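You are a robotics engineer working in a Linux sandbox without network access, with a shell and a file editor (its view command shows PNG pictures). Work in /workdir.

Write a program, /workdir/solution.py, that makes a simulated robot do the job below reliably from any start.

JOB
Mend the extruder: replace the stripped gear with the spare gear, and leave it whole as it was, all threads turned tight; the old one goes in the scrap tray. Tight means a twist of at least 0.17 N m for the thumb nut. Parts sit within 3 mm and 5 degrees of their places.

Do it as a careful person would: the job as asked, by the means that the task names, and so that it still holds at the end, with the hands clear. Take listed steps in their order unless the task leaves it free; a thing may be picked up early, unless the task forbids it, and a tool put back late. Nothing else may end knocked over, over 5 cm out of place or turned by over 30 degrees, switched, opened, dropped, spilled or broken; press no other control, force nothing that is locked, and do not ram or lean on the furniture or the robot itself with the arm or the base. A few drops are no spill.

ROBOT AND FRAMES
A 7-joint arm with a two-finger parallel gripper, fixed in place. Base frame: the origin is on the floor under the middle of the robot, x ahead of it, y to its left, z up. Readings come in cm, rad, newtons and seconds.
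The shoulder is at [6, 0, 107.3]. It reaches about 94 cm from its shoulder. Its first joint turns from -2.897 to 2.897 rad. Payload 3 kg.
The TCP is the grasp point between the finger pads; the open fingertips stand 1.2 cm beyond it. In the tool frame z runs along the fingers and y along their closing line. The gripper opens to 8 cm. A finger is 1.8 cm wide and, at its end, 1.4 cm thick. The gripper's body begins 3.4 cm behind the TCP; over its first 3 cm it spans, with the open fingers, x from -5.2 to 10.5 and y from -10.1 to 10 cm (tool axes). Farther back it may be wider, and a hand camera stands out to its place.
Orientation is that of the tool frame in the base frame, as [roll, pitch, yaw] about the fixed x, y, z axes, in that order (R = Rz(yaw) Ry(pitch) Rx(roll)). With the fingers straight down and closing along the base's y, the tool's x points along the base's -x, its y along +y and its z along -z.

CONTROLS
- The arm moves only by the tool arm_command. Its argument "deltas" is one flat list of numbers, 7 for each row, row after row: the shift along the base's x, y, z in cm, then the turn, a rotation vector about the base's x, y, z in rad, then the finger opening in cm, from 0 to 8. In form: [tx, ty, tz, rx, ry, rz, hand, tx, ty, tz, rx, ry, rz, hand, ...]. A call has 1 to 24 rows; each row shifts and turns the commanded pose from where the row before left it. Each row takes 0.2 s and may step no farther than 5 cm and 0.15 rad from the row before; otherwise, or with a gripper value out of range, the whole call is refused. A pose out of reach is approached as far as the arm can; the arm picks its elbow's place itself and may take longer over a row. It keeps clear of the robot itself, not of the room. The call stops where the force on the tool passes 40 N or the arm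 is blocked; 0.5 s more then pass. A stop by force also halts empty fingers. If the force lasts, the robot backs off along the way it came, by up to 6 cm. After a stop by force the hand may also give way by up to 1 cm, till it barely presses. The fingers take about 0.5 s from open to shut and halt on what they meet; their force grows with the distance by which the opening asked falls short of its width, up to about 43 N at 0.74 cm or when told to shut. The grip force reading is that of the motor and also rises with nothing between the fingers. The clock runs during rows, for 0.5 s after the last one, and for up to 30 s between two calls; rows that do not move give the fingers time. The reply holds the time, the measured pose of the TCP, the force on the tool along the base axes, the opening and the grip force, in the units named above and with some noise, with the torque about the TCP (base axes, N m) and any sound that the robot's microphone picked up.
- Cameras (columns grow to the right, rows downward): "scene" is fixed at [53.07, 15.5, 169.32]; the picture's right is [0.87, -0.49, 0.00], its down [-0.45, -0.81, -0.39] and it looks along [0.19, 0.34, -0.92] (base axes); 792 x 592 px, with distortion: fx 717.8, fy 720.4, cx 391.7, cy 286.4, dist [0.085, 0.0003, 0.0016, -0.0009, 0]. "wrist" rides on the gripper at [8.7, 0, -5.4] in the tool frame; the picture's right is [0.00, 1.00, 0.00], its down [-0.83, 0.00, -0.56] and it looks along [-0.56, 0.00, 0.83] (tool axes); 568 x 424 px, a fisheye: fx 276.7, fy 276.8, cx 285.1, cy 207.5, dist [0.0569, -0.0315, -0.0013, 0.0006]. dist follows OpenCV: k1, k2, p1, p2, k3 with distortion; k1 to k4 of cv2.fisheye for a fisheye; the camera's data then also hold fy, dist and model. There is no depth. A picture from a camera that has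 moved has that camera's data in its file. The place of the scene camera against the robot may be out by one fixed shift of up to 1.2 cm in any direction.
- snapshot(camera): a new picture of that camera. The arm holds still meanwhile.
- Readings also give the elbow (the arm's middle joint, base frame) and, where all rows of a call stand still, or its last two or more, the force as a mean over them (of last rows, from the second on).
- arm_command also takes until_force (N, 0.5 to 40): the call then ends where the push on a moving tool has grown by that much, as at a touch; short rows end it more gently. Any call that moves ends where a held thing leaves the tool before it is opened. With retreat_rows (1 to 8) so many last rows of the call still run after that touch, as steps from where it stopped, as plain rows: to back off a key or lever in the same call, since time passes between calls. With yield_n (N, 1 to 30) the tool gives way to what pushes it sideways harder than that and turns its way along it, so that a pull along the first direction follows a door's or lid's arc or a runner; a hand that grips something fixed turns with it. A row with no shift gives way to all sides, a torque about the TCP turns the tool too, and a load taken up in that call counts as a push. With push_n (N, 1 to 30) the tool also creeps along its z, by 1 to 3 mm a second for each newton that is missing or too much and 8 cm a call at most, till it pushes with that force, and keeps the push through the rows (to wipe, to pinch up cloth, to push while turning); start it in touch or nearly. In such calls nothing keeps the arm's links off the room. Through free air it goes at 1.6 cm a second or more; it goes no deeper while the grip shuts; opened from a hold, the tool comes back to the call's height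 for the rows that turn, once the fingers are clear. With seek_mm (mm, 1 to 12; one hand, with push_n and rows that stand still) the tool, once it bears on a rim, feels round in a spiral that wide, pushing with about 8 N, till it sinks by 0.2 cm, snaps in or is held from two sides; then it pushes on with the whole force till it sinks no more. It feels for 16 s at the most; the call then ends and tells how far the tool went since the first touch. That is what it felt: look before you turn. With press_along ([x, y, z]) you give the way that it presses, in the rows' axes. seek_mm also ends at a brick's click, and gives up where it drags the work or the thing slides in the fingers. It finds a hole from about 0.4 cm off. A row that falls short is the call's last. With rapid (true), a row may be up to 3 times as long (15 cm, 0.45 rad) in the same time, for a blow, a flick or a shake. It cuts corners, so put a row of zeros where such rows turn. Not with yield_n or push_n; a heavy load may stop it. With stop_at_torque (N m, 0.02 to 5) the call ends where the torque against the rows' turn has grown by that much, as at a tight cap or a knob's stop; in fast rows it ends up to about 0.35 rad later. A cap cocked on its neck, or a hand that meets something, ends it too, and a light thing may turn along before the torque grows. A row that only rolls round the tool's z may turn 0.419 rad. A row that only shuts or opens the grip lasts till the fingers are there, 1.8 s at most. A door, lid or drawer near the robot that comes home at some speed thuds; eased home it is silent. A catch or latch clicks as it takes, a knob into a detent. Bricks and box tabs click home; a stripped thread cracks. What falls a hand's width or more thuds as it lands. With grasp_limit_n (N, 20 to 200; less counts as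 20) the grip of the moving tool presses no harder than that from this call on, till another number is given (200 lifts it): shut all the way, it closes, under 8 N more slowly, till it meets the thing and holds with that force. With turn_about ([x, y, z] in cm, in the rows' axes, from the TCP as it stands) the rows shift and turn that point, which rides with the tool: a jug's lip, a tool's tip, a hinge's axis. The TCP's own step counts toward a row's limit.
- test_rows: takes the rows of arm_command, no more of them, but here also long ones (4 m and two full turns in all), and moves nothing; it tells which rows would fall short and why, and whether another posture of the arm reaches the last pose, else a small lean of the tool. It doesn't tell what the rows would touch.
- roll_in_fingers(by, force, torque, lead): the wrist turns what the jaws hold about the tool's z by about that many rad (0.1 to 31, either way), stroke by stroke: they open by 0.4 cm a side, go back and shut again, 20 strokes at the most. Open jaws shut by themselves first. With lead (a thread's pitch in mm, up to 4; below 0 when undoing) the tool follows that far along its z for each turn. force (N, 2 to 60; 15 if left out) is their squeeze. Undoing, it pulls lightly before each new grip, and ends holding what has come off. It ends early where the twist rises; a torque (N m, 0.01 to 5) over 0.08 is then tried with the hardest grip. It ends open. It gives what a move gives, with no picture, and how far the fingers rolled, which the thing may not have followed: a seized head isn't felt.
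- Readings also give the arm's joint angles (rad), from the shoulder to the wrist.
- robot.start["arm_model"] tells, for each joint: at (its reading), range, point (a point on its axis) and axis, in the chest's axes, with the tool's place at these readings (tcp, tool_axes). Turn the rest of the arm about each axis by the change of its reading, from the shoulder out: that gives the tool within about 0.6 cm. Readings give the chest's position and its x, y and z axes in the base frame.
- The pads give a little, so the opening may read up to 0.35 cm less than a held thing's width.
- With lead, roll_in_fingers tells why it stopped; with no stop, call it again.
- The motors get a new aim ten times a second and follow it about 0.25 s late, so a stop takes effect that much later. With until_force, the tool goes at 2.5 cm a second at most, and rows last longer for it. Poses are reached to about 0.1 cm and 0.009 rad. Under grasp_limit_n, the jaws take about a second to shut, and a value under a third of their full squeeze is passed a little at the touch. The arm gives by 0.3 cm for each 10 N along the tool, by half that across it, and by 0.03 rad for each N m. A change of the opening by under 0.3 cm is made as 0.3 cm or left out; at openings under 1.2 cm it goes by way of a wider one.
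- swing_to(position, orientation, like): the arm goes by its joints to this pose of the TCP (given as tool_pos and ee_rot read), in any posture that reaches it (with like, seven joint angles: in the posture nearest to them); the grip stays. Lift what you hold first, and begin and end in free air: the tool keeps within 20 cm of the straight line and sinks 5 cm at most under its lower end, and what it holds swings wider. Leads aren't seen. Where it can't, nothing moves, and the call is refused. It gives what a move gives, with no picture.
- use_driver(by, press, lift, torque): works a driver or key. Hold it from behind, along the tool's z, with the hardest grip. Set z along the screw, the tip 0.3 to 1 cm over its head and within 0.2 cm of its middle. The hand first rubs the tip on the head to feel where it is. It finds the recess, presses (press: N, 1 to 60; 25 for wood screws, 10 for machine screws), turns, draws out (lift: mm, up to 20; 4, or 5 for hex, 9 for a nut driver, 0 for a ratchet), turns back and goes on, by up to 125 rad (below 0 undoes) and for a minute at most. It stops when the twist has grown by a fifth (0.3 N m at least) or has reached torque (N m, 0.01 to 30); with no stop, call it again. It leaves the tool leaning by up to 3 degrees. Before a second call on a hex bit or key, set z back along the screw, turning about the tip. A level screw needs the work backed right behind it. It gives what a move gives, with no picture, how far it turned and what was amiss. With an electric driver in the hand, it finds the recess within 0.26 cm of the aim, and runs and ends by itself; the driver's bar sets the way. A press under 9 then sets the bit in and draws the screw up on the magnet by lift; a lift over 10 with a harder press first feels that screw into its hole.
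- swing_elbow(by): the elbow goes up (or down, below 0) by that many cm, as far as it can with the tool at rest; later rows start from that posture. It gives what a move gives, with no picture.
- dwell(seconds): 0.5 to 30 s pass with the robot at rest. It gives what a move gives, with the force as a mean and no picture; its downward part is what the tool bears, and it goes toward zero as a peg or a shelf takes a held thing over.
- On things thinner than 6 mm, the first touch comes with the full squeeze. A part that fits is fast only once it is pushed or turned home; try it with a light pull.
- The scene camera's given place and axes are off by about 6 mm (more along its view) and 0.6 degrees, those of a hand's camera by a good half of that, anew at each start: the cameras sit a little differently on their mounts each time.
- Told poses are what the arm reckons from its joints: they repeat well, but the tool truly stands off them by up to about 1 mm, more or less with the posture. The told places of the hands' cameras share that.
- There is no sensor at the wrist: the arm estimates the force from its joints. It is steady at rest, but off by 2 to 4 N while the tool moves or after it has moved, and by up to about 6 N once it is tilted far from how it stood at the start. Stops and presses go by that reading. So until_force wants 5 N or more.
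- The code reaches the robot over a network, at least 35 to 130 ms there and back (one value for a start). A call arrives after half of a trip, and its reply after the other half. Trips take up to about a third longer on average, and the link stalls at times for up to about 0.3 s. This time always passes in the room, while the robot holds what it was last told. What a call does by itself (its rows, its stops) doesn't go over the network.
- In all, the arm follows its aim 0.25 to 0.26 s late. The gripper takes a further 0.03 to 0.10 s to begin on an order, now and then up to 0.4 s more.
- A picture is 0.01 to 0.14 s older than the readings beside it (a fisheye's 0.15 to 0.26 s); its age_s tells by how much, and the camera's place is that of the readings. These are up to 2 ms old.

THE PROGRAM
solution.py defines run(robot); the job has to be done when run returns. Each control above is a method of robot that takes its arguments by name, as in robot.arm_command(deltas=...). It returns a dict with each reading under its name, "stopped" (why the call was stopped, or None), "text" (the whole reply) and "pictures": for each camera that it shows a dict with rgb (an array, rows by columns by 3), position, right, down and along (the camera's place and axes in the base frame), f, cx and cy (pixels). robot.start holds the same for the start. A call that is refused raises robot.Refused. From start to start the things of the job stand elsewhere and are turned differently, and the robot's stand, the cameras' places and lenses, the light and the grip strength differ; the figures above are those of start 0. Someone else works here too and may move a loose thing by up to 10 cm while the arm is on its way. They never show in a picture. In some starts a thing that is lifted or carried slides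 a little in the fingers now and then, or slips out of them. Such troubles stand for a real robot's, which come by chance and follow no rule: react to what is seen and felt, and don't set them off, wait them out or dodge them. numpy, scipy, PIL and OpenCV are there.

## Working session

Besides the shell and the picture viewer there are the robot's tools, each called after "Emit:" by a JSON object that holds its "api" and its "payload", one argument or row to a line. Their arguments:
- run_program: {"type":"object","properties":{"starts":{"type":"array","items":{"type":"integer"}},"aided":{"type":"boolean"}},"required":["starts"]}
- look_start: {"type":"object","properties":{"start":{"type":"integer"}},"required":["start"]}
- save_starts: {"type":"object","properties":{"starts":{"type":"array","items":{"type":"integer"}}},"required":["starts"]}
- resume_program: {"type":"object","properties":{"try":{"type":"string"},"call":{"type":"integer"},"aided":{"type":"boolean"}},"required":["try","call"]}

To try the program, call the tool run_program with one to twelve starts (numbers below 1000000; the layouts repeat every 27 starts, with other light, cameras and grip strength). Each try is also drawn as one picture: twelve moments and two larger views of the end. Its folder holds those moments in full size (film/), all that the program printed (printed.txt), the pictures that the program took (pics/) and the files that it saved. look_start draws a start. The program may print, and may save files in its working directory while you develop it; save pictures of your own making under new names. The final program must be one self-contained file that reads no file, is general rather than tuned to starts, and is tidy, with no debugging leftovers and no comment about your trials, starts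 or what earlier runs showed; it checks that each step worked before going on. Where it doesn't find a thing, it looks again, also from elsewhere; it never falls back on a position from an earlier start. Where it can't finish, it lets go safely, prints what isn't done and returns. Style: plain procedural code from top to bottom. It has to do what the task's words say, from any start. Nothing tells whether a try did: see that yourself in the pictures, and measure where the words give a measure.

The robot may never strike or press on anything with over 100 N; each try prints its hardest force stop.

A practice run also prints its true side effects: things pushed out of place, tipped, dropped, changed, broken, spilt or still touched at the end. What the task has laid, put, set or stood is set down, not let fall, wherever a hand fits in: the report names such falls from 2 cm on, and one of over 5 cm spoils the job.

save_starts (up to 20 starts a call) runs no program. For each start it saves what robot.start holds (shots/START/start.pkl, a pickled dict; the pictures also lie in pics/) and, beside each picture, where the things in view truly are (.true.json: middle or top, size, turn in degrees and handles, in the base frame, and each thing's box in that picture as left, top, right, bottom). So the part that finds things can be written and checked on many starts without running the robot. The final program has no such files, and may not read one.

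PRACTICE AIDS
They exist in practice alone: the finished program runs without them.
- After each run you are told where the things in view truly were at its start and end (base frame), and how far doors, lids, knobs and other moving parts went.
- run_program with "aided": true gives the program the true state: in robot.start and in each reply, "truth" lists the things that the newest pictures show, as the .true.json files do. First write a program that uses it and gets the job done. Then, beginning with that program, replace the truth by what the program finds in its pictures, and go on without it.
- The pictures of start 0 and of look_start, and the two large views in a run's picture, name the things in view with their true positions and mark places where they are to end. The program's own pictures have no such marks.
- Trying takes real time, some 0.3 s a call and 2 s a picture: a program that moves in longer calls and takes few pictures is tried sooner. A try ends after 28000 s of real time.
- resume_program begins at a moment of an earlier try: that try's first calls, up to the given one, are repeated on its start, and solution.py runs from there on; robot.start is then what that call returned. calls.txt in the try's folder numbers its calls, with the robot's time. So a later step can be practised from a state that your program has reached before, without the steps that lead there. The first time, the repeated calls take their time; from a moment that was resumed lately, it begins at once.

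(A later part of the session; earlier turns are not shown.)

```bash
cd /workdir && cat src/c_models.py src/d_motion.py
```

```text
# ---------------------------------------------------------------- the shapes of the things
# A shape is a list of upright prisms: (outline, low, high, name of the top, name of the side).

def disc(radius, at=(0, 0), corners=24):
    return at + radius * unit(np.arange(corners) * 2 * np.pi / corners).T


def slab(half_x, half_y, rounding, at=(0, 0)):
    """A rectangle with round corners; its sides have many points, as the fisheye bends them."""
    points = []
    for quarter, (a, b) in enumerate([(half_x, half_y), (half_y, half_x)] * 2):
        side = np.c_[np.full(9, a), np.linspace(rounding - b, b - rounding, 9)]
        corner = (a - rounding, b - rounding) + rounding * unit(np.linspace(0, np.pi / 2, 6)[1:-1]).T
        points.append(turned(np.vstack([side, corner]), quarter * np.pi / 2))
    return np.vstack(points) + at


def wheel(teeth, first=0.0):
    """A gear's outline; its first tooth lies so many pitches from the x axis."""
    pitch_radius = 0.075 * teeth
    flank = [(-0.18, -0.14), (0.0, -0.11), (0.15, -0.04), (0.15, 0.04), (0.0, 0.11), (-0.18, 0.14)]
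    return np.array([(pitch_radius + out) * unit((k + first) * 2 * np.pi / teeth + across / pitch_radius)
                     for k in range(teeth) for out, across in flank])


def mark(outline, z, name):
    return outline, z, z, name, name


def placed(shape, pose):
    return [(turned(outline, pose[3]) + pose[:2], low + pose[2], high + pose[2], top, side)
            for outline, low, high, top, side in shape]


def gear_shape(colour):
    return [(wheel(28, 0.5), 0, 1.0, colour, colour + " side"), (wheel(12), 1.0, 2.0, colour + " top", colour + " flank"),
            mark(disc(0.24), 0, "bore"), mark(disc(0.24), 2.0, "bore")]


def stand_shape():
    shape = [(slab(8.5, 5.0, 0.8), 0, 0.8, "base", "base side"),
             (slab(7.8, 3.6, 0.62), 5.15, PLATE, "plate", "plate side"),
             (disc(0.2, (-0.79, 0), 12), PLATE, 9.8, "post", "axle"),
             (disc(0.3, (2.53, 0), 12), PLATE, 9.8, "post", "axle")]
    for x in (-1, 1):
        shape += [(disc(0.58, (6.4 * x, 0), 6), PLATE, 9.1, "post", "post side"),
                  (disc(0.3, (6.4 * x, 0), 12), 9.1, 11.0, "post", "stud"),
                  (slab(0.57, 1.1, 0.05, (3.38, 2.4 * x)), PLATE, 6.47, "plate", "guide"),
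                  (slab(0.35, 0.5, 0.05, (3.38, 4.0 * x)), 5.75, 6.35, "fitting", "fitting")]
        for y in (-1, 1):
            screw, ring = (7.0 * x, 2.8 * y), (-3.81 + 1.55 * x, 1.55 * y)
            shape += [(disc(0.5, screw, 8), 0.8, 5.1, "leg", "leg"),
                      (disc(0.29, screw, 12), PLATE, 5.74, "screw", "screw side"),
                      mark(disc(0.13, screw, 12), 5.74, "socket"),
                      mark(disc(0.23, ring, 12), PLATE, "ring"), mark(disc(0.14, ring, 12), PLATE, "plate")]
    return shape


NUT = [(disc(0.85), 0, 0.4, "collar", "collar side"), (disc(1.18), 0.4, 1.4, "nut", "nut side"),
       mark(disc(0.37), 0, "bore"), mark(disc(0.37), 1.4, "bore")]
SHAPES = {
    "stand": stand_shape(),
    "tray": [(slab(4.5, 5.0, 0.7), 0, 2.5, "rim", "tray side"), mark(slab(4.15, 4.65, 0.4), 2.5, "inside")],
    "pinion": [(wheel(12), 0, 1.0, "pinion", "pinion side"), (disc(0.65), 1.0, 1.9, "pinion", "pinion side")],
    "first nut": NUT,
    "second nut": NUT,
    "cover": [(slab(7.6, 1.5, 1.0), 0, 0.8, "cover", "cover side"), mark(disc(0.78, (-3.81, 0)), 0.8, "window")],
    "spacer": [(disc(0.7), 0, 1.4, "spacer", "spacer side"), mark(disc(0.26), 1.4, "bore")],
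    "bearing": [(disc(1.1), 0, 0.9, "steel", "steel side"), mark(disc(0.88), 0.9, "seal"),
                mark(disc(0.58), 0.9, "steel"), mark(disc(0.38), 0.9, "bore")],
    "drive gear": [(disc(0.72), 0, 1.0, "hob", "hob side"), (wheel(32, 0.5), 1.0, 2.0, "drive", "drive side"),
                   (disc(0.8), 2.0, 2.5, "drive", "drive side"), mark(disc(0.36), 0, "bore"), mark(disc(0.36), 2.5, "bore")],
    "stripped gear": gear_shape("brown"),
    "spare gear": gear_shape("white"),
}

FACES = {face: number + 1 for number, face in enumerate(
    sorted({face for shape in SHAPES.values() for prism in shape for face in prism[3:]}))}

# Where each part sits: along the stand, and its foot over the table.
SEATS = {"pinion": (-3.81, PLATE), "stripped gear": (-0.79, PLATE), "spare gear": (-0.79, PLATE),
         "drive gear": (2.53, PLATE), "spacer": (-0.79, 7.6), "bearing": (2.53, 8.1), "cover": (0.0, 9.1),
         "first nut": (-6.4, 9.9), "second nut": (6.4, 9.9)}

# How each thing shows from afar: a colour, the height of that, and its outline's half size and rounding.
PATCHES = {"stand": ("yellow", PLATE, (7.8, 3.6), 0.6), "tray": ("red", 1.5, (4.5, 5.0), 0.7),
           "first nut": ("brass", 0.9, (1.2, 1.2), 1.2), "second nut": ("brass", 0.9, (1.2, 1.2), 1.2),
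           "cover": ("black", 0.6, (7.6, 1.5), 1.0), "spacer": ("blue", 0.8, (0.8, 0.8), 0.8),
           "bearing": ("steel", 0.8, (1.1, 1.1), 1.1), "drive gear": ("red", 1.6, (2.4, 2.4), 2.4),
           "stripped gear": ("brown", 1.0, (2.1, 2.1), 2.1), "spare gear": ("white", 1.0, (2.1, 2.1), 2.1)}

# The turn after which a thing is the same again, and the steps in which its turn is sought. Round things have none.
TURNS = {"stand": (2 * np.pi, np.pi), "tray": (np.pi, np.pi / 2), "cover": (2 * np.pi, np.pi),
         "drive gear": (np.pi / 16, np.pi / 64), "stripped gear": (np.pi / 2, np.pi / 60),
         "spare gear": (np.pi / 2, np.pi / 60)}

# How each part is held: the TCP over its foot, its width between the pads, and the opening to clear it.
GRIPS = {"first nut": (1.55, 2.3, 3.6), "second nut": (1.55, 2.3, 3.6), "cover": (1.35, 2.95, 4.4),
         "spacer": (1.4, 1.35, 3.0), "bearing": (1.35, 2.13, 3.6), "drive gear": (2.5, 5.03, 6.4),
         "stripped gear": (2.4, 2.0, 3.2), "spare gear": (2.4, 2.0, 3.4)}


def shape_of(name):
    """A thing's shape as it is now: the stand comes with the parts that sit on it."""
    shape = SHAPES[name]
    if name == "stand":
        for part, turn in state["fitted"].items():
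            shape = shape + placed(SHAPES[part], (SEATS[part][0], 0, SEATS[part][1], turn))
    return shape


def seat_of(name):
    x, y, _, yaw = state["at"]["stand"]
    return np.array([*((x, y) + SEATS[name][0] * unit(yaw)), TABLE + SEATS[name][1]])


# ---------------------------------------------------------------- fitting shapes to pictures

def frame(pose):
    matrix = np.eye(4)
    matrix[:3, :3], matrix[:3, 3] = Rotation.from_euler("z", pose[3]).as_matrix(), pose[:3]
    return matrix


def nudge(twist, pivot):
    """The matrix of a shift and a turn about a pivot."""
    matrix = np.eye(4)
    matrix[:3, :3] = Rotation.from_rotvec(twist[3:]).as_matrix()
    matrix[:3, 3] = twist[:3] + pivot - matrix[:3, :3] @ pivot
    return matrix


def seen_from(view, matrix, mount=None):
    """From a thing's own frame to that of a view's camera."""
    position, axes = camera_pose(view, mount)
    return np.vstack([np.c_[axes, -axes @ position], (0, 0, 0, 1)]) @ matrix


def corners_of(shape, matrix):
    corners = np.vstack([np.c_[prism[0], np.full(len(prism[0]), z)] for prism in shape for z in prism[1:3]])
    return corners @ matrix[:3, :3].T + matrix[:3, 3]


def paint(view, shape, relative, window=None, scale=1):
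    """Which of the FACES each point of a window shows (0 for none), at so many points a pixel."""
    left, top, right, bottom = window or (0, 0, *view["usable"].shape[::-1])
    canvas = np.zeros(((bottom - top) * scale, (right - left) * scale), np.uint8)
    if not shape:
        return canvas
    eye = np.linalg.inv(relative)[2, 3]
    shape = sorted(shape, key=lambda prism: -max(eye - prism[2], prism[1] - eye))
    pixels = (lens(view, corners_of(shape, relative)) - (left, top) + 0.5) * scale - 0.5
    rims = np.split(np.round(pixels * 16).astype(np.int32), np.cumsum([len(prism[0]) for prism in shape for _ in "lh"]))
    for (_, low, high, face, side), lower, upper in zip(shape, rims[::2], rims[1::2]):
        if high > low:
            for quad in np.stack([upper, np.roll(upper, 1, 0), np.roll(lower, 1, 0), lower], 1):
                cv2.fillConvexPoly(canvas, quad, FACES[side], cv2.LINE_8, 4)
        if not low < eye < high:
            cv2.fillPoly(canvas, [upper if eye > low else lower], FACES[face], cv2.LINE_8, 4)
    return canvas


def among_others(view, name, z):
    """A view made ready for a thing at a height: the other things are its backdrop, or hide it if they are higher."""
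    others = {other: pose for other, pose in state["at"].items() if other != name}
    if state["held"] not in (None, name):
        others[state["held"]] = held_pose(view)
    prisms = [prism for other, pose in others.items() for prism in placed(shape_of(other), pose)]
    relative = seen_from(view, np.eye(4))
    hidden = cv2.dilate(paint(view, [prism for prism in prisms if prism[1] > z], relative), np.ones((9, 9)))
    backdrop = paint(view, [prism for prism in prisms if prism[1] <= z], relative, None, 3)
    return dict(view, usable=view["usable"] * (hidden == 0), backdrop=backdrop)


def compare(view, shape, relative, blur, pivot=None, ways=()):
    """Paint a shape over the view's backdrop, colour the faces to suit the picture, and compare the edges of both.

    Returns the share of the edges left over by the backdrop that the shape explains, and the normal equations
    for the given ones of the six ways in which it can be nudged.
    """
    corners, limit = corners_of(shape, relative), np.array(view["usable"].shape[::-1])
    pixels = lens(view, corners)
    low = np.clip(pixels.min(0) - 4 * blur - 4, 0, limit - 8).astype(int)
    window = left, top, right, bottom = *low, *np.clip(pixels.max(0) + 4 * blur + 4, low + 8, limit).astype(int)
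    size, scale = (right - left, bottom - top), 1 if blur > 3 else 3
    usable = view["usable"][top:bottom, left:right, None].astype(np.float32)
    backdrop = view["backdrop"][3 * top:3 * bottom, 3 * left:3 * right]
    backdrop = backdrop if scale == 3 else backdrop[1::3, 1::3]

    def shrunk(image):
        return cv2.resize(image.astype(np.float32), size, interpolation=cv2.INTER_AREA)

    def edges(image, softness):
        return (smoothed(image, usable, np.hypot(blur, softness)) - smoothed(image, usable, 3 * blur))[near]

    def painted(twist):
        canvas = paint(view, shape, relative @ nudge(twist, pivot), window, scale)
        return np.where(canvas, canvas, backdrop)

    def coloured(canvas):
        shown = np.nonzero(np.bincount(canvas[::2, ::2].ravel()))[0]
        faces = edges(np.dstack([shrunk(canvas == face) for face in shown]), 0.8)
        palette, weight = np.zeros((len(FACES) + 1, seen.shape[1]), np.float32), 1
        for _ in range(3):
            palette[shown] = np.linalg.solve(faces.T @ (weight * faces) + 0.05 * np.eye(len(shown)), faces.T @ (weight * seen))
            error = seen - faces @ palette[shown]
            spread = (error ** 2).sum(-1, keepdims=True)
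            weight = 1 / (1 + spread / (4 * spread.mean()))
        return palette, error, weight

    canvas = paint(view, shape, relative, window, scale)
    near = (cv2.GaussianBlur(shrunk(canvas > 0), (0, 0), 1.5 * blur) > 0.03) & (usable[..., 0] > 0)
    if near.sum() < 30:
        return 0.0, np.zeros((6, 6)), np.zeros(6)
    seen = edges(view["channels"][top:bottom, left:right], 0)
    palette, error, weight = coloured(np.where(canvas, canvas, backdrop))
    slopes = np.zeros((6, *error.shape))
    for k in ways:
        step = 0.6 * blur * np.linalg.norm(corners.mean(0)) / view["f"]
        step /= 1 if k < 3 else np.linalg.norm(corners.std(0))
        ahead, behind = (shrunk(palette[painted(np.eye(6)[k] * way)]) for way in (step, -step))
        slopes[k] = edges(ahead - behind, 0.8) / (2 * step)
    weighted = (slopes * weight).reshape(6, -1) / ((error ** 2).sum(-1).mean() * 20 * blur ** 2)
    share = 1 - (error ** 2).sum() / (coloured(backdrop)[1] ** 2).sum()
    return share, weighted @ slopes.reshape(6, -1).T, weighted @ error.ravel()


def fit(views, shape, relative_of, guess, doubt, blurs):
    """The values for which the shape, at relative_of(view, values), suits the views best; and how well it suits each.

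    Doubt is how far off each value's guess may be; a value without doubt stays.
    """
    guess, doubt = np.array(guess, float), np.array(doubt, float)
    values, pivot = guess.copy(), corners_of(shape, np.eye(4)).mean(0)
    for blur in blurs:
        normal, pull, shares = np.eye(len(values)), (guess - values) / np.maximum(doubt, 1e-9), []
        for view in views:
            relative = relative_of(view, values)
            moves = [np.linalg.solve(relative, relative_of(view, values + 0.001 * way)) for way in np.diag(doubt)]
            twists = 1000 * np.array([[*(move[:3] @ (*pivot, 1) - pivot), *Rotation.from_matrix(move[:3, :3]).as_rotvec()]
                                      for move in moves])
            share, firmness, push = compare(view, shape, relative, blur, pivot, np.nonzero(abs(twists).max(0) > 1e-4)[0])
            normal, pull, shares = normal + twists @ firmness @ twists.T, pull + twists @ push, shares + [share]
        values += 1.3 * doubt * np.linalg.solve(normal, pull)
    return values, np.array(shares)


def fit_pose(views, name, guess, blurs):
    """The pose of a thing that rests at a known height, and the share of its edges that this explains."""
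    pose, shares = fit(views, shape_of(name), lambda view, pose: seen_from(view, frame(pose)),
                       guess, [1, 1, 0, 0.2 * (name in TURNS)], blurs)
    return pose, shares.max()


def poses_round(pose, half, step):
    return [np.array([*place, *pose[2:]]) for place in make_grid(pose, half, step).reshape(-1, 2)]


def best_pose(views, name, poses, blur):
    """Of several poses for a thing, the one that suits the views best."""
    shape = shape_of(name)
    shares = [sum(compare(view, shape, seen_from(view, frame(pose)), blur)[0] for view in views) for pose in poses]
    return np.array(poses[np.argmax(shares)])


# ---------------------------------------------------------------- moving the arm

def tool_axes(heading, lean=0.0):
    """Fingers down and the camera facing along the heading; a lean tips the fingers forward."""
    return Rotation.from_euler("yz", [-lean, heading]).as_matrix() @ np.diag([-1.0, 1.0, -1.0])


def wrist_turn(heading, places):
    """How far a heading turns the wrist's last joint from the middle of its range."""
    return wrap(heading - bearing_of(places) - np.pi / 4)


def within_reach(places, heading, lean):
    along = tool_axes(heading, lean)[:, 2]
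    outward = (places - (*SHOULDER, 0)) * (1, 1, 0)
    outward = outward - (outward @ along)[..., None] * along
    wrist = places - 21.4 * along - 8.8 * outward / np.linalg.norm(outward, axis=-1, keepdims=True)
    return ((np.linalg.norm(wrist - (*SHOULDER, 107.3), axis=-1) < 70.8) & (radius_of(places) > 38)
            & (abs(wrist_turn(heading, places)) < 2.6))


def take_reading(reply):
    state["reading"] = reply
    state["tcp"] = np.array(reply["tool_pos"], float)
    state["tcp axes"] = Rotation.from_euler("xyz", reply["ee_rot"]).as_matrix()
    return reply


def heading_of(axes):
    return np.arctan2(-axes[0, 1], axes[1, 1])


def aim_from_reading():
    """Take the measured pose for the commanded one, as the robot does after a stop."""
    axes = state["tcp axes"]
    state["aim"], state["aim axes"], state["heading"] = state["tcp"].copy(), axes, heading_of(axes)
    state["lean"] = np.arctan2(axes[:2, 2] @ unit(state["heading"]), -axes[2, 2])


def line(place=None, heading=None, lean=None, opening=None, step=4.0, turn=0.135, rest=0):
    """Waypoints from the commanded pose straight to another, and so many more that rest there."""
    place = state["aim"] if place is None else place
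    heading = state["heading"] if heading is None else heading
    swing = (wrist_turn(heading, place) - wrist_turn(state["heading"], state["aim"])
             + wrap(bearing_of(place) - bearing_of(state["aim"])))
    begin = np.array([*state["aim"], state["heading"], state["lean"]])
    way = np.array([*(place - state["aim"]), swing, 0 if lean is None else lean - state["lean"]])
    count = int(np.ceil(max(np.linalg.norm(way[:3]) / step, np.linalg.norm(way[3:]) / turn, 1)))
    poses = [begin + way * min(k / count, 1) for k in range(1, count + rest + 1)]
    return [(pose[:3], pose[3], pose[4], state["opening"] if opening is None else opening) for pose in poses]


def follow(waypoints, **options):
    """Run one row for each (place, heading, lean, opening). Returns why it was stopped, if it was."""
    for first in range(0, len(waypoints), 24):
        begin, rows = state["aim"], []
        for place, heading, lean, opening in waypoints[first:first + 24]:
            shift = np.round(place - state["aim"], 2)
            turn = np.round(Rotation.from_matrix(tool_axes(heading, lean) @ state["aim axes"].T).as_rotvec(), 3)
            rows += [*shift, *turn, opening]
            state["aim"] = state["aim"] + shift
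            state["aim axes"] = Rotation.from_rotvec(turn).as_matrix() @ state["aim axes"]
            state.update(heading=heading, lean=lean, opening=opening)
        reply = take_reading(state["robot"].arm_command(deltas=[float(value) for value in rows], **options))
        stopped = reply["stopped"] or next((key for key in reply if key.startswith("out of reach")), None)
        if stopped:
            way = state["aim"] - begin
            if "row's line" in stopped and way @ way > 1e-4:
                state["aim"] = begin + way * ((state["tcp"] - begin) @ way) / (way @ way)
            else:
                aim_from_reading()
        if state["held"] and reply["grip_width"] < GRIPS[state["held"]][1] - 0.6:
            raise Mishap(f"the {state['held']} slipped from the fingers")
        if stopped:
            return stopped
    return None


def move(place=None, heading=None, lean=None, opening=None, **pace):
    """A move through free air."""
    stopped = follow(line(place, heading, lean, opening, **pace))
    if stopped:
        raise Mishap("the arm was stopped: " + stopped)


def settle(place, heading, lean):
    """Go to a pose nearby, and make up for what the arm falls short of it."""
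    move(place, heading, lean, step=1.0, rest=2)
    aim_from_reading()
    move(place, heading, lean, rest=2)


def feel_to(z, force=8.0, step=0.5):
    """Go straight up or down to a height. Returns whether something was in the way."""
    return bool(follow(line(np.array([*state["aim"][:2], z]), step=step), until_force=force))


def set_grip(opening, force=25):
    follow(line(opening=opening), grasp_limit_n=force)


def rise():
    if state["aim"][2] < CARRY - 0.3:
        move(np.array([*state["aim"][:2], CARRY]), step=2.5)


def travel(place, heading, lean, opening):
    """Up, across, and with care down to a pose."""
    far = np.linalg.norm(place[:2] - state["aim"][:2]) > 1.5 or abs(wrap(heading - state["heading"])) > 0.3
    step = 1.6 if state["held"] else 4.0
    if far:
        rise()
    level = max(place[2], min(state["aim"][2], CARRY))
    if far and (state["held"] or max(abs(lean), abs(state["lean"])) > 0.1):
        move(np.array([*turning_place(state["aim"][:2], place[:2], lean), level]), step=step)
        move(None, heading, lean)
    move(np.array([*place[:2], level]), heading, lean, opening, step=step, rest=2)
    if state["aim"][2] > place[2] + 0.3 and feel_to(place[2]):
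        raise Mishap("something is in the hand's way")
    settle(place, heading, lean)


def look():
    view = make_view(state["robot"].snapshot(camera="wrist")["pictures"]["wrist"], state["reading"]["grip_width"])
    view["hand"] = np.array([*state["tcp"], heading_of(state["tcp axes"])])
    return view


def unfold(bearing):
    """Face along a bearing, high over the bench and with the elbow up."""
    place = polar(50, bearing, 106)
    follow(line(place, state["heading"] + bearing - bearing_of(state["aim"])))
    try:
        take_reading(state["robot"].swing_to(
            position=place.tolist(), orientation=Rotation.from_matrix(tool_axes(bearing)).as_euler("xyz").tolist(),
            like=[float(bearing), 0, 0, 2.1, 0, 1.0, 0]))
        aim_from_reading()
    except state["robot"].Refused:
        move(place, bearing)
```

```bash
cd /workdir && cat src/e_bench.py src/f_finding.py
```

```text
# ---------------------------------------------------------------- the bench

CELL = 0.5                     # of the bench's maps


def find_table_edge(views, centre):
    """The table's front edge as (normal, distance), or None.

    The floor is wooden as well, but only on the table do the views agree about the grain.
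    """
    grid = make_grid(centre, 45, 0.25)
    grains, weights = [], []
    for view in views:
        tint, seen = plan_view(view, view["tint"] * np.float32([4, 4, 1]), grid, TABLE)
        wood = plan_view(view, likeness(view, "wood"), grid, TABLE)[0] > 0.1
        weights.append(cv2.erode(seen * wood, np.ones((5, 5)))[..., None])
        grains.append(smoothed(tint, weights[-1], 1.5) - smoothed(tint, weights[-1], 8))
    grains, weights = np.array(grains), np.array(weights)
    count = weights.sum(0)
    squares = ((grains - (grains * weights).sum(0) / np.maximum(count, 1)) ** 2 * weights).sum(0)
    known = count[..., 0] >= 2
    discord = np.log(np.clip((squares / np.maximum(count - 1, 1)).sum(-1)[known], 1e-4, 5e-3))
    best = (0.0, None)
    for angle in bearing_of(centre) + np.radians(np.arange(-85, 85, 0.5)):
        depth = grid[known] @ unit(angle)
        slot = ((depth - depth.min()) / 0.25).astype(int)
        before = np.cumsum(np.bincount(slot))
        excess = np.cumsum(np.bincount(slot, discord - discord.mean()))
        split = excess / np.sqrt(before * (len(slot) - before) + 1) / discord.std()
        if split.max() > best[0]:
            best = (split.max(), (unit(angle), depth.min() + 0.25 * split.argmax()))
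    return best[1] if best[0] > 0.4 else None


def carve_heights(views, grid):
    """How high things may stand at each place: all is empty through which some view sees wood."""
    woods = [cv2.morphologyEx((likeness(view, "wood") > 0.4) * view["usable"], cv2.MORPH_OPEN, np.ones((6, 6)))
             for view in views]
    standing = np.ones(grid.shape[:2], bool)
    heights = np.zeros(grid.shape[:2])
    for z in np.arange(0.0, 18.0, 1.0):
        standing &= sum(plan_view(view, wood, grid, TABLE + z)[0] for view, wood in zip(views, woods)) == 0
        heights[standing] = z + 1
    return heights

def map_bench(views, centre):
    """Note how high things stand round a place, and how far each place lies from the table's edge."""
    grid = make_grid(centre, 50, CELL)
    heights = carve_heights(views, grid)
    leaning_back = 7 + 2 * CELL * ndimage.distance_transform_edt(heights > 0)
    state.update(grid=grid, heights=np.minimum(heights, leaning_back))
    state["edge"] = find_table_edge(views, centre) or state["edge"]
    for name, pose in state["at"].items():
        note(name, pose)


def cells(points):
    """The column and the row of the bench's maps for each point."""
    steps = np.round((points[..., :2] - state["grid"][0, 0]) / CELL).astype(np.int32)
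    return np.clip(steps, 0, len(state["grid"]) - 1)


def heights_of(shape):
    heights = np.zeros_like(state["heights"])
    for outline, _, high, _, _ in sorted(shape, key=lambda prism: prism[2]):
        cv2.fillPoly(heights, [cells(outline)], high - TABLE)
    return heights


def note(name, pose):
    """Remember where a thing is; on the map, its own shape stands in for what the survey made of it."""
    state["at"][name] = np.array(pose)
    distance = CELL * ndimage.distance_transform_edt(heights_of(placed(shape_of(name), pose)) == 0)
    state["heights"][distance <= (3.0 if name == "stand" else 1.5)] = 0


def free_room(without=None, booked=()):
    """For each level over the table and each place, the distance sideways to whatever comes up to it."""
    shapes = [placed(shape_of(name), pose) for name, pose in state["at"].items() if name != without]
    heights = np.max([state["heights"], *map(heights_of, [*shapes, *booked])], axis=0)
    taken = [heights > max(level - 0.7, 0) for level in np.arange(0, 16, CELL)]
    distance = ndimage.distance_transform_edt
    return CELL * np.array([distance(~mask) - distance(mask) for mask in taken])


def clearance(room, places, heading, lean, opening):
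    """How far the hand stays from everything, with the TCP at each of these places."""
    fingers = [(x, side * (opening / 2 + y), z) for side in (-1, 1) for x in (-0.9, 0.9)
               for y, z in ((0, 1.2), (1.4, 1.2), (2.6, -0.5), (4.0, -1.8))]
    body = [(x, y, -3.4) for x in (-4.1, -2, 0, 2, 4.1) for y in np.linspace(-10.1, 10.1, 11)]
    stalk = [(x, y, -3.4) for x in (-5.2, 6.3, 8.4, 10.5) for y in (-2.5, 0, 2.5)]
    points = places[..., None, :] + np.array(fingers + body + stalk) @ tool_axes(heading, lean).T
    columns, rows = np.moveaxis(cells(points), -1, 0)
    levels = np.floor((points[..., 2] - TABLE) / CELL).astype(int)
    return np.where(levels < 0, -5, room[np.clip(levels, 0, len(room) - 1), rows, columns]).min(-1)


def grip_offset(name, heading, lean):
    """From a part's foot to the TCP that holds it."""
    fingertips = GRIPS[name][0] - 1.2 + 0.9 * abs(np.sin(lean))
    return fingertips * UP - 1.2 * tool_axes(heading, lean)[:, 2]


def holds_of(name):
    """The turns of the hand against a part in which it can be held; on a gear, each pad meets two teeth."""
    if name in ("stripped gear", "spare gear"):
        return np.radians([quarter + side for quarter in range(0, 360, 90) for side in (-15, 15)])
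    return np.arange(0, 2 * np.pi - 0.01, {"cover": np.pi}.get(name, np.pi / 16))


def seat_heading(name, hold):
    """The heading, along the stand, in which a part so held is turned as it belongs."""
    stand = state["at"]["stand"]
    half_turn = np.pi * (abs(wrist_turn(stand[3], stand)) > np.pi / 2)
    return stand[3] + half_turn + (wrap(hold - half_turn, TURNS[name][0]) if name in TURNS else 0)


def plan_grip(name):
    """The place, heading and lean for taking a part from the table; upright, unless it lies too far for that."""
    pose, room, best = state["at"][name], free_room(name), (0.4, None)
    for lean in (0.0, -0.3, 0.25, -0.45, -0.6):
        for hold in holds_of(name):
            heading = pose[3] + hold
            place = pose[:3] + grip_offset(name, heading, lean)
            seatable = lean or abs(wrist_turn(seat_heading(name, hold), seat_of(name))) < 2.7
            if within_reach(place, heading, lean) and seatable:
                free = min(clearance(room, place, heading, lean, GRIPS[name][2]), 2.5)
                score = free + 1 - 0.1 * abs(wrap(heading - state["heading"]))
                if free > 0.4 and score > best[0]:
                    best = (score, (place, heading, lean))
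        if best[1]:
            return best[1]
    return None


def risk_at(room, points):
    """How much each place lies over other things or near the table's edge."""
    columns, rows = np.moveaxis(cells(points), -1, 0)
    inland = points @ state["edge"][0] - state["edge"][1]
    return np.clip(1 - room[0, rows, columns] / 2.5, 0, 1) + np.clip(1 - inland / 5, 0, 2)


def risk_of_ways(room, begin, ends):
    points = begin + np.linspace(0, 1, 16)[:, None, None] * (ends - begin)
    return risk_at(room, points).mean(0) * np.linalg.norm(ends - begin, axis=1)


def turning_place(begin, end, lean):
    """A place over bare table by way of which the hand goes from one place to another, and where it turns."""
    room, spots = free_room(), make_grid((begin + end) / 2, 15, 1.0).reshape(-1, 2)
    limit = 79 if max(abs(lean), abs(state["lean"])) < 0.1 else 70
    spots = spots[(radius_of(spots) < limit) & (radius_of(spots) > 42)]
    costs = sum(risk_of_ways(room, place, spots) + 0.25 * np.linalg.norm(spots - place, axis=1) for place in (begin, end))
    return spots[np.argmin(costs + 6 * risk_at(room, spots))]


def best_parking(name, hold, lean, booked, thrifty):
    """The place and heading for setting a part down on bare table, or None.

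    It is near the stand and far from the edge and from other things; to be thrifty, it is at the end of the reach.
    """
    room, seat, best = free_room(booked=booked), seat_of(name), (-np.inf, None)
    spots = make_grid(seat, 40, 1.0).reshape(-1, 2)
    costs = 0.5 * np.linalg.norm(spots - seat[:2], axis=1) + 1.2 * risk_of_ways(room, seat[:2], spots)
    outline = np.vstack([prism[0] for prism in SHAPES[name]])
    outline = outline[::1 + len(outline) // 80]
    for heading in np.arange(0, 2 * np.pi, np.pi / 12):
        places = np.c_[spots, np.full(len(spots), TABLE)] + grip_offset(name, heading, lean)
        near = within_reach(places, heading, lean) & (radius_of(places) < 78.5 + 1.2 * np.sin(lean))
        places = places[near]
        rim = places[:, None, :2] + turned(outline, heading - hold)
        columns, rows = np.moveaxis(cells(rim), -1, 0)
        free = np.min([room[0, rows, columns].min(-1),
                       *(clearance(room, places, heading, way, GRIPS[name][2]) for way in {lean, 0.0})], axis=0)
        inland = ((rim + places[:, None, :2]) / 2 @ state["edge"][0]).min(-1) - state["edge"][1]
        score = (6 * np.minimum(free, 2.5) + 1.5 * np.minimum(inland, 9) - 1.5 * abs(wrist_turn(heading, places))
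                 - costs[near] - 2 * np.maximum(radius_of(places) - 75, 0))
        if thrifty:
            score = 0.1 * score + radius_of(rim).mean(-1) - 2 * free
        score[(free < 1.0) | (inland < 0)] = -np.inf
        if len(score) and score.max() > best[0]:
            best = (score.max(), (places[score.argmax()], heading))
    return best[1]


def plan_parking(name, hold, lean):
    """Where to set the held part down, so that there is room for the spare's grip and for the parts yet to come off."""
    fingers = [mark(slab(0.9, 4.6, 0.1), 0.1, "fingers")]
    spare = "spare gear" in state["at"] and plan_grip("spare gear")
    by_size = ("cover", "drive gear", "spare gear", "stripped gear", "first nut", "second nut", "bearing", "spacer")
    to_come = state["fitted"].keys() - {"stripped gear"} if "stripped gear" in state["fitted"] else ()
    for thrifty, others in ((False, to_come), (True, to_come), (True, ())):
        booked, plans = [placed(fingers, (*spare[0][:2], TABLE, spare[1]))] if spare and others else [], {}
        for part in by_size:
            if part == name or part in others:
                plans[part] = best_parking(part, *((hold, lean) if part == name else (0.0, 0.0)), booked, thrifty)
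                if plans[part] is None:
                    break
                booked.append(placed(SHAPES[part] + fingers, (*plans[part][0][:2], TABLE, plans[part][1])))
        else:
            return plans[name]
    raise Trouble(f"there is no room on the table for the {name}")


def plan_scrapping():
    """The place and heading for letting the stripped gear go in the tray, as low as the hand fits in."""
    tray, room, best = state["at"]["tray"], free_room("tray"), (-np.inf, None)
    spots = tray[:2] + turned(make_grid((0, 0), 0.8, 0.8).reshape(-1, 2), tray[3])
    for gap in (0.0, 0.5, 1.0):
        places = np.c_[spots, np.full(len(spots), TABLE + 0.4 + GRIPS["stripped gear"][0] + gap)]
        for heading in tray[3] + np.arange(0, 2 * np.pi, np.pi / 12):
            score = (np.minimum(clearance(room, places, heading, 0.0, 3.0), 2.5) - 1.2 * gap
                     - 0.4 * np.linalg.norm(spots - tray[:2], axis=1) - 0.1 * abs(wrap(heading - state["heading"])))
            score[~within_reach(places, heading, 0.0)] = -np.inf
            if score.max() > best[0]:
                best = (score.max(), (places[score.argmax()], heading, 0.0))
    return best[1]


# ---------------------------------------------------------------- finding things

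def survey(bearing):
    """Five pictures of the bench round a bearing."""
    rise()
    views = []
    for side, radius, lean in ((0.36, 62, -0.35), (0, 48, -0.2), (-0.36, 62, -0.35), (-0.13, 68, -0.4), (0.13, 68, -0.4)):
        move(polar(radius, bearing + side, 106), bearing + side, lean, rest=3)
        views.append(look())
    return views


def look_round(centre):
    """Four pictures of a place, from all sides."""
    rise()
    views = []
    for turn in (-1.5, -0.1, 1.4, 2.9):
        place = centre[:2] - 2 * unit(bearing_of(centre) + turn)
        radius = np.clip(radius_of(place), 42, 77.5 - 4.5 * np.cos(turn))
        move(polar(radius, bearing_of(place), 92), bearing_of(centre) + turn, -0.2, 8.0, rest=3)
        views.append(look())
    move(polar(min(radius, 72), bearing_of(place), 92), None, 0.0)
    return views


def calibrate(stand):
    """Look at the stand from five sides, and find its pose together with the error of the camera's mount."""
    bearing, shape, views = bearing_of(stand), shape_of("stand"), []
    for turn, lean, z, back in ((0, -0.2, 96, 1), (-1.25, 0, 92, 1), (0, 0, 92, 0), (1.25, 0, 92, 1), (1.25, -0.2, 96, 2)):
        move(polar(min(radius_of(stand) - back, 77 + 15 * lean), bearing, z), bearing + turn, lean, rest=3)
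        views.append(look())
    stand = best_pose(views[::4], "stand", poses_round(stand, 1.8, 0.6), 5)
    both_ways = [fit_pose(views[1:4], "stand", stand + (0, 0, 0, turn), (8, 5))[0] for turn in (0, np.pi)]
    values = [*best_pose(views, "stand", both_ways, 3.5), 0, 0, 0, 0, 0, 0]
    for blurs in ((5, 5, 3.5, 3.5, 2, 2), (3.5, 2, 2, 1.2, 1.2)):
        values, shares = fit(views, shape, lambda view, values: seen_from(view, frame(values[:4]), values[4:]),
                             values, [1, 1, 0, 0.1, 0.3, 0.3, 0.6, 0.006, 0.006, 0.006], blurs)
    if shares.min() < 0.4:
        return []
    state["at"]["stand"], state["mount"] = values[:4], values[4:]
    return views


def get_to_know_bench():
    """Find the stand, calibrate the hand camera on it, and map what is round it."""
    scene = make_view(state["robot"].start["pictures"]["scene"])
    bearings = [bearing_of(pose) for pose, _ in spot([scene], *PATCHES["stand"], SHOULDER, 100)[:1]]
    bearings += [0.8, 0.1, 1.5, -0.6, -1.3]
    for _ in range(8):
        bearing = bearings.pop(0) if bearings else 0.4
        unfold(bearing)
        views = survey(bearing)
        for stand, score in spot(views, *PATCHES["stand"], polar(68, bearing, TABLE), 35)[:1]:
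            if score > 0.25 and abs(wrap(bearing_of(stand) - bearing)) > 0.2:
                bearings.insert(0, bearing_of(stand))
            elif score > 0.25:
                close_views = calibrate(stand)
                if close_views:
                    map_bench(views + close_views, stand)
                if state["edge"]:
                    for name in ("spare gear", "tray"):
                        pick_out(views, name)
                    return
                bearings.insert(0, bearing_of(stand) + 0.05)
    raise Trouble("the extruder was not found")


def is_another(name, pose):
    """Whether a place is that of some other thing."""
    return any(other != name and np.linalg.norm(pose[:2] - place[:2]) < (4.0 if other == "stand" else 1.2)
               for other, place in state["at"].items())


def pick_out(views, name, tried=()):
    """Take the likeliest place of a thing in a survey for its place, until a close look tells."""
    best = 0.2
    for pose, score in spot(views, *PATCHES[name], state["grid"].mean((0, 1)), 45):
        score -= 0.3 * sum(np.linalg.norm(pose[:2] - place[:2]) < 2 for place in tried)
        on_table = pose[:2] @ state["edge"][0] > state["edge"][1] - 2.5
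        if score > best and on_table and radius_of(pose) < 92 and not is_another(name, pose):
            best, state["at"][name] = score, pose
    return name in state["at"]


def held_pose(view):
    """Where the held part ought to be when a view is taken."""
    heading = view["hand"][3]
    return np.array([*(view["hand"][:3] - grip_offset(state["held"], heading, state["lean"])), heading - state["hold"]])


def colour_shown(view, name, matrix):
    """How much of a thing's colour a view shows where that is supposed to be."""
    covered = (paint(view, shape_of(name), seen_from(view, matrix)) > 0) & (view["usable"] > 0)
    return likeness(view, PATCHES[name][0])[covered].sum() / max(covered.sum(), 100)


def sight(view, name):
    """Note where a close view shows a thing, at or near its last place. Returns whether it does."""
    last = state["at"][name]
    view = among_others(view, name, max(prism[2] for prism in placed(shape_of(name), last)))
    period, step = TURNS.get(name, (1, 1))
    for rough in [last] + [pose for pose, _ in spot([view], *PATCHES[name], last, 12)]:
        pose = fit_pose([view], name, rough, (6, 4, 3.5))[0]
        if rough is not last or step < 0.1:
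            pose = best_pose([view], name, [pose + (0, 0, 0, turn) for turn in np.arange(0, period, step)], 1.5)
        pose, share = fit_pose([view], name, pose, (2, 2, 1.2, 1.2))
        if share > 0.33 and colour_shown(view, name, frame(pose)) > 0.15 and not is_another(name, pose):
            note(name, pose)
            return True
    return False


def find(name):
    """See a thing from straight above; where it is not at its last place, survey the bench for it."""
    tried = []
    for aside in (0.0, 0.15, -0.3, 0.3, -0.15, None):
        if name in state["at"]:
            last = state["at"][name]
            travel(polar(np.clip(radius_of(last) - 3, 40, 76), bearing_of(last), CARRY), bearing_of(last), 0.0, None)
            if sight(look(), name):
                return
            tried.append(state["at"].pop(name))
        if aside is not None:
            centre = state["grid"].mean((0, 1))
            views = survey(bearing_of(centre) + aside)
            map_bench(views, centre)
            pick_out(views, name, tried)
    raise Trouble(f"the {name} was not found")
```

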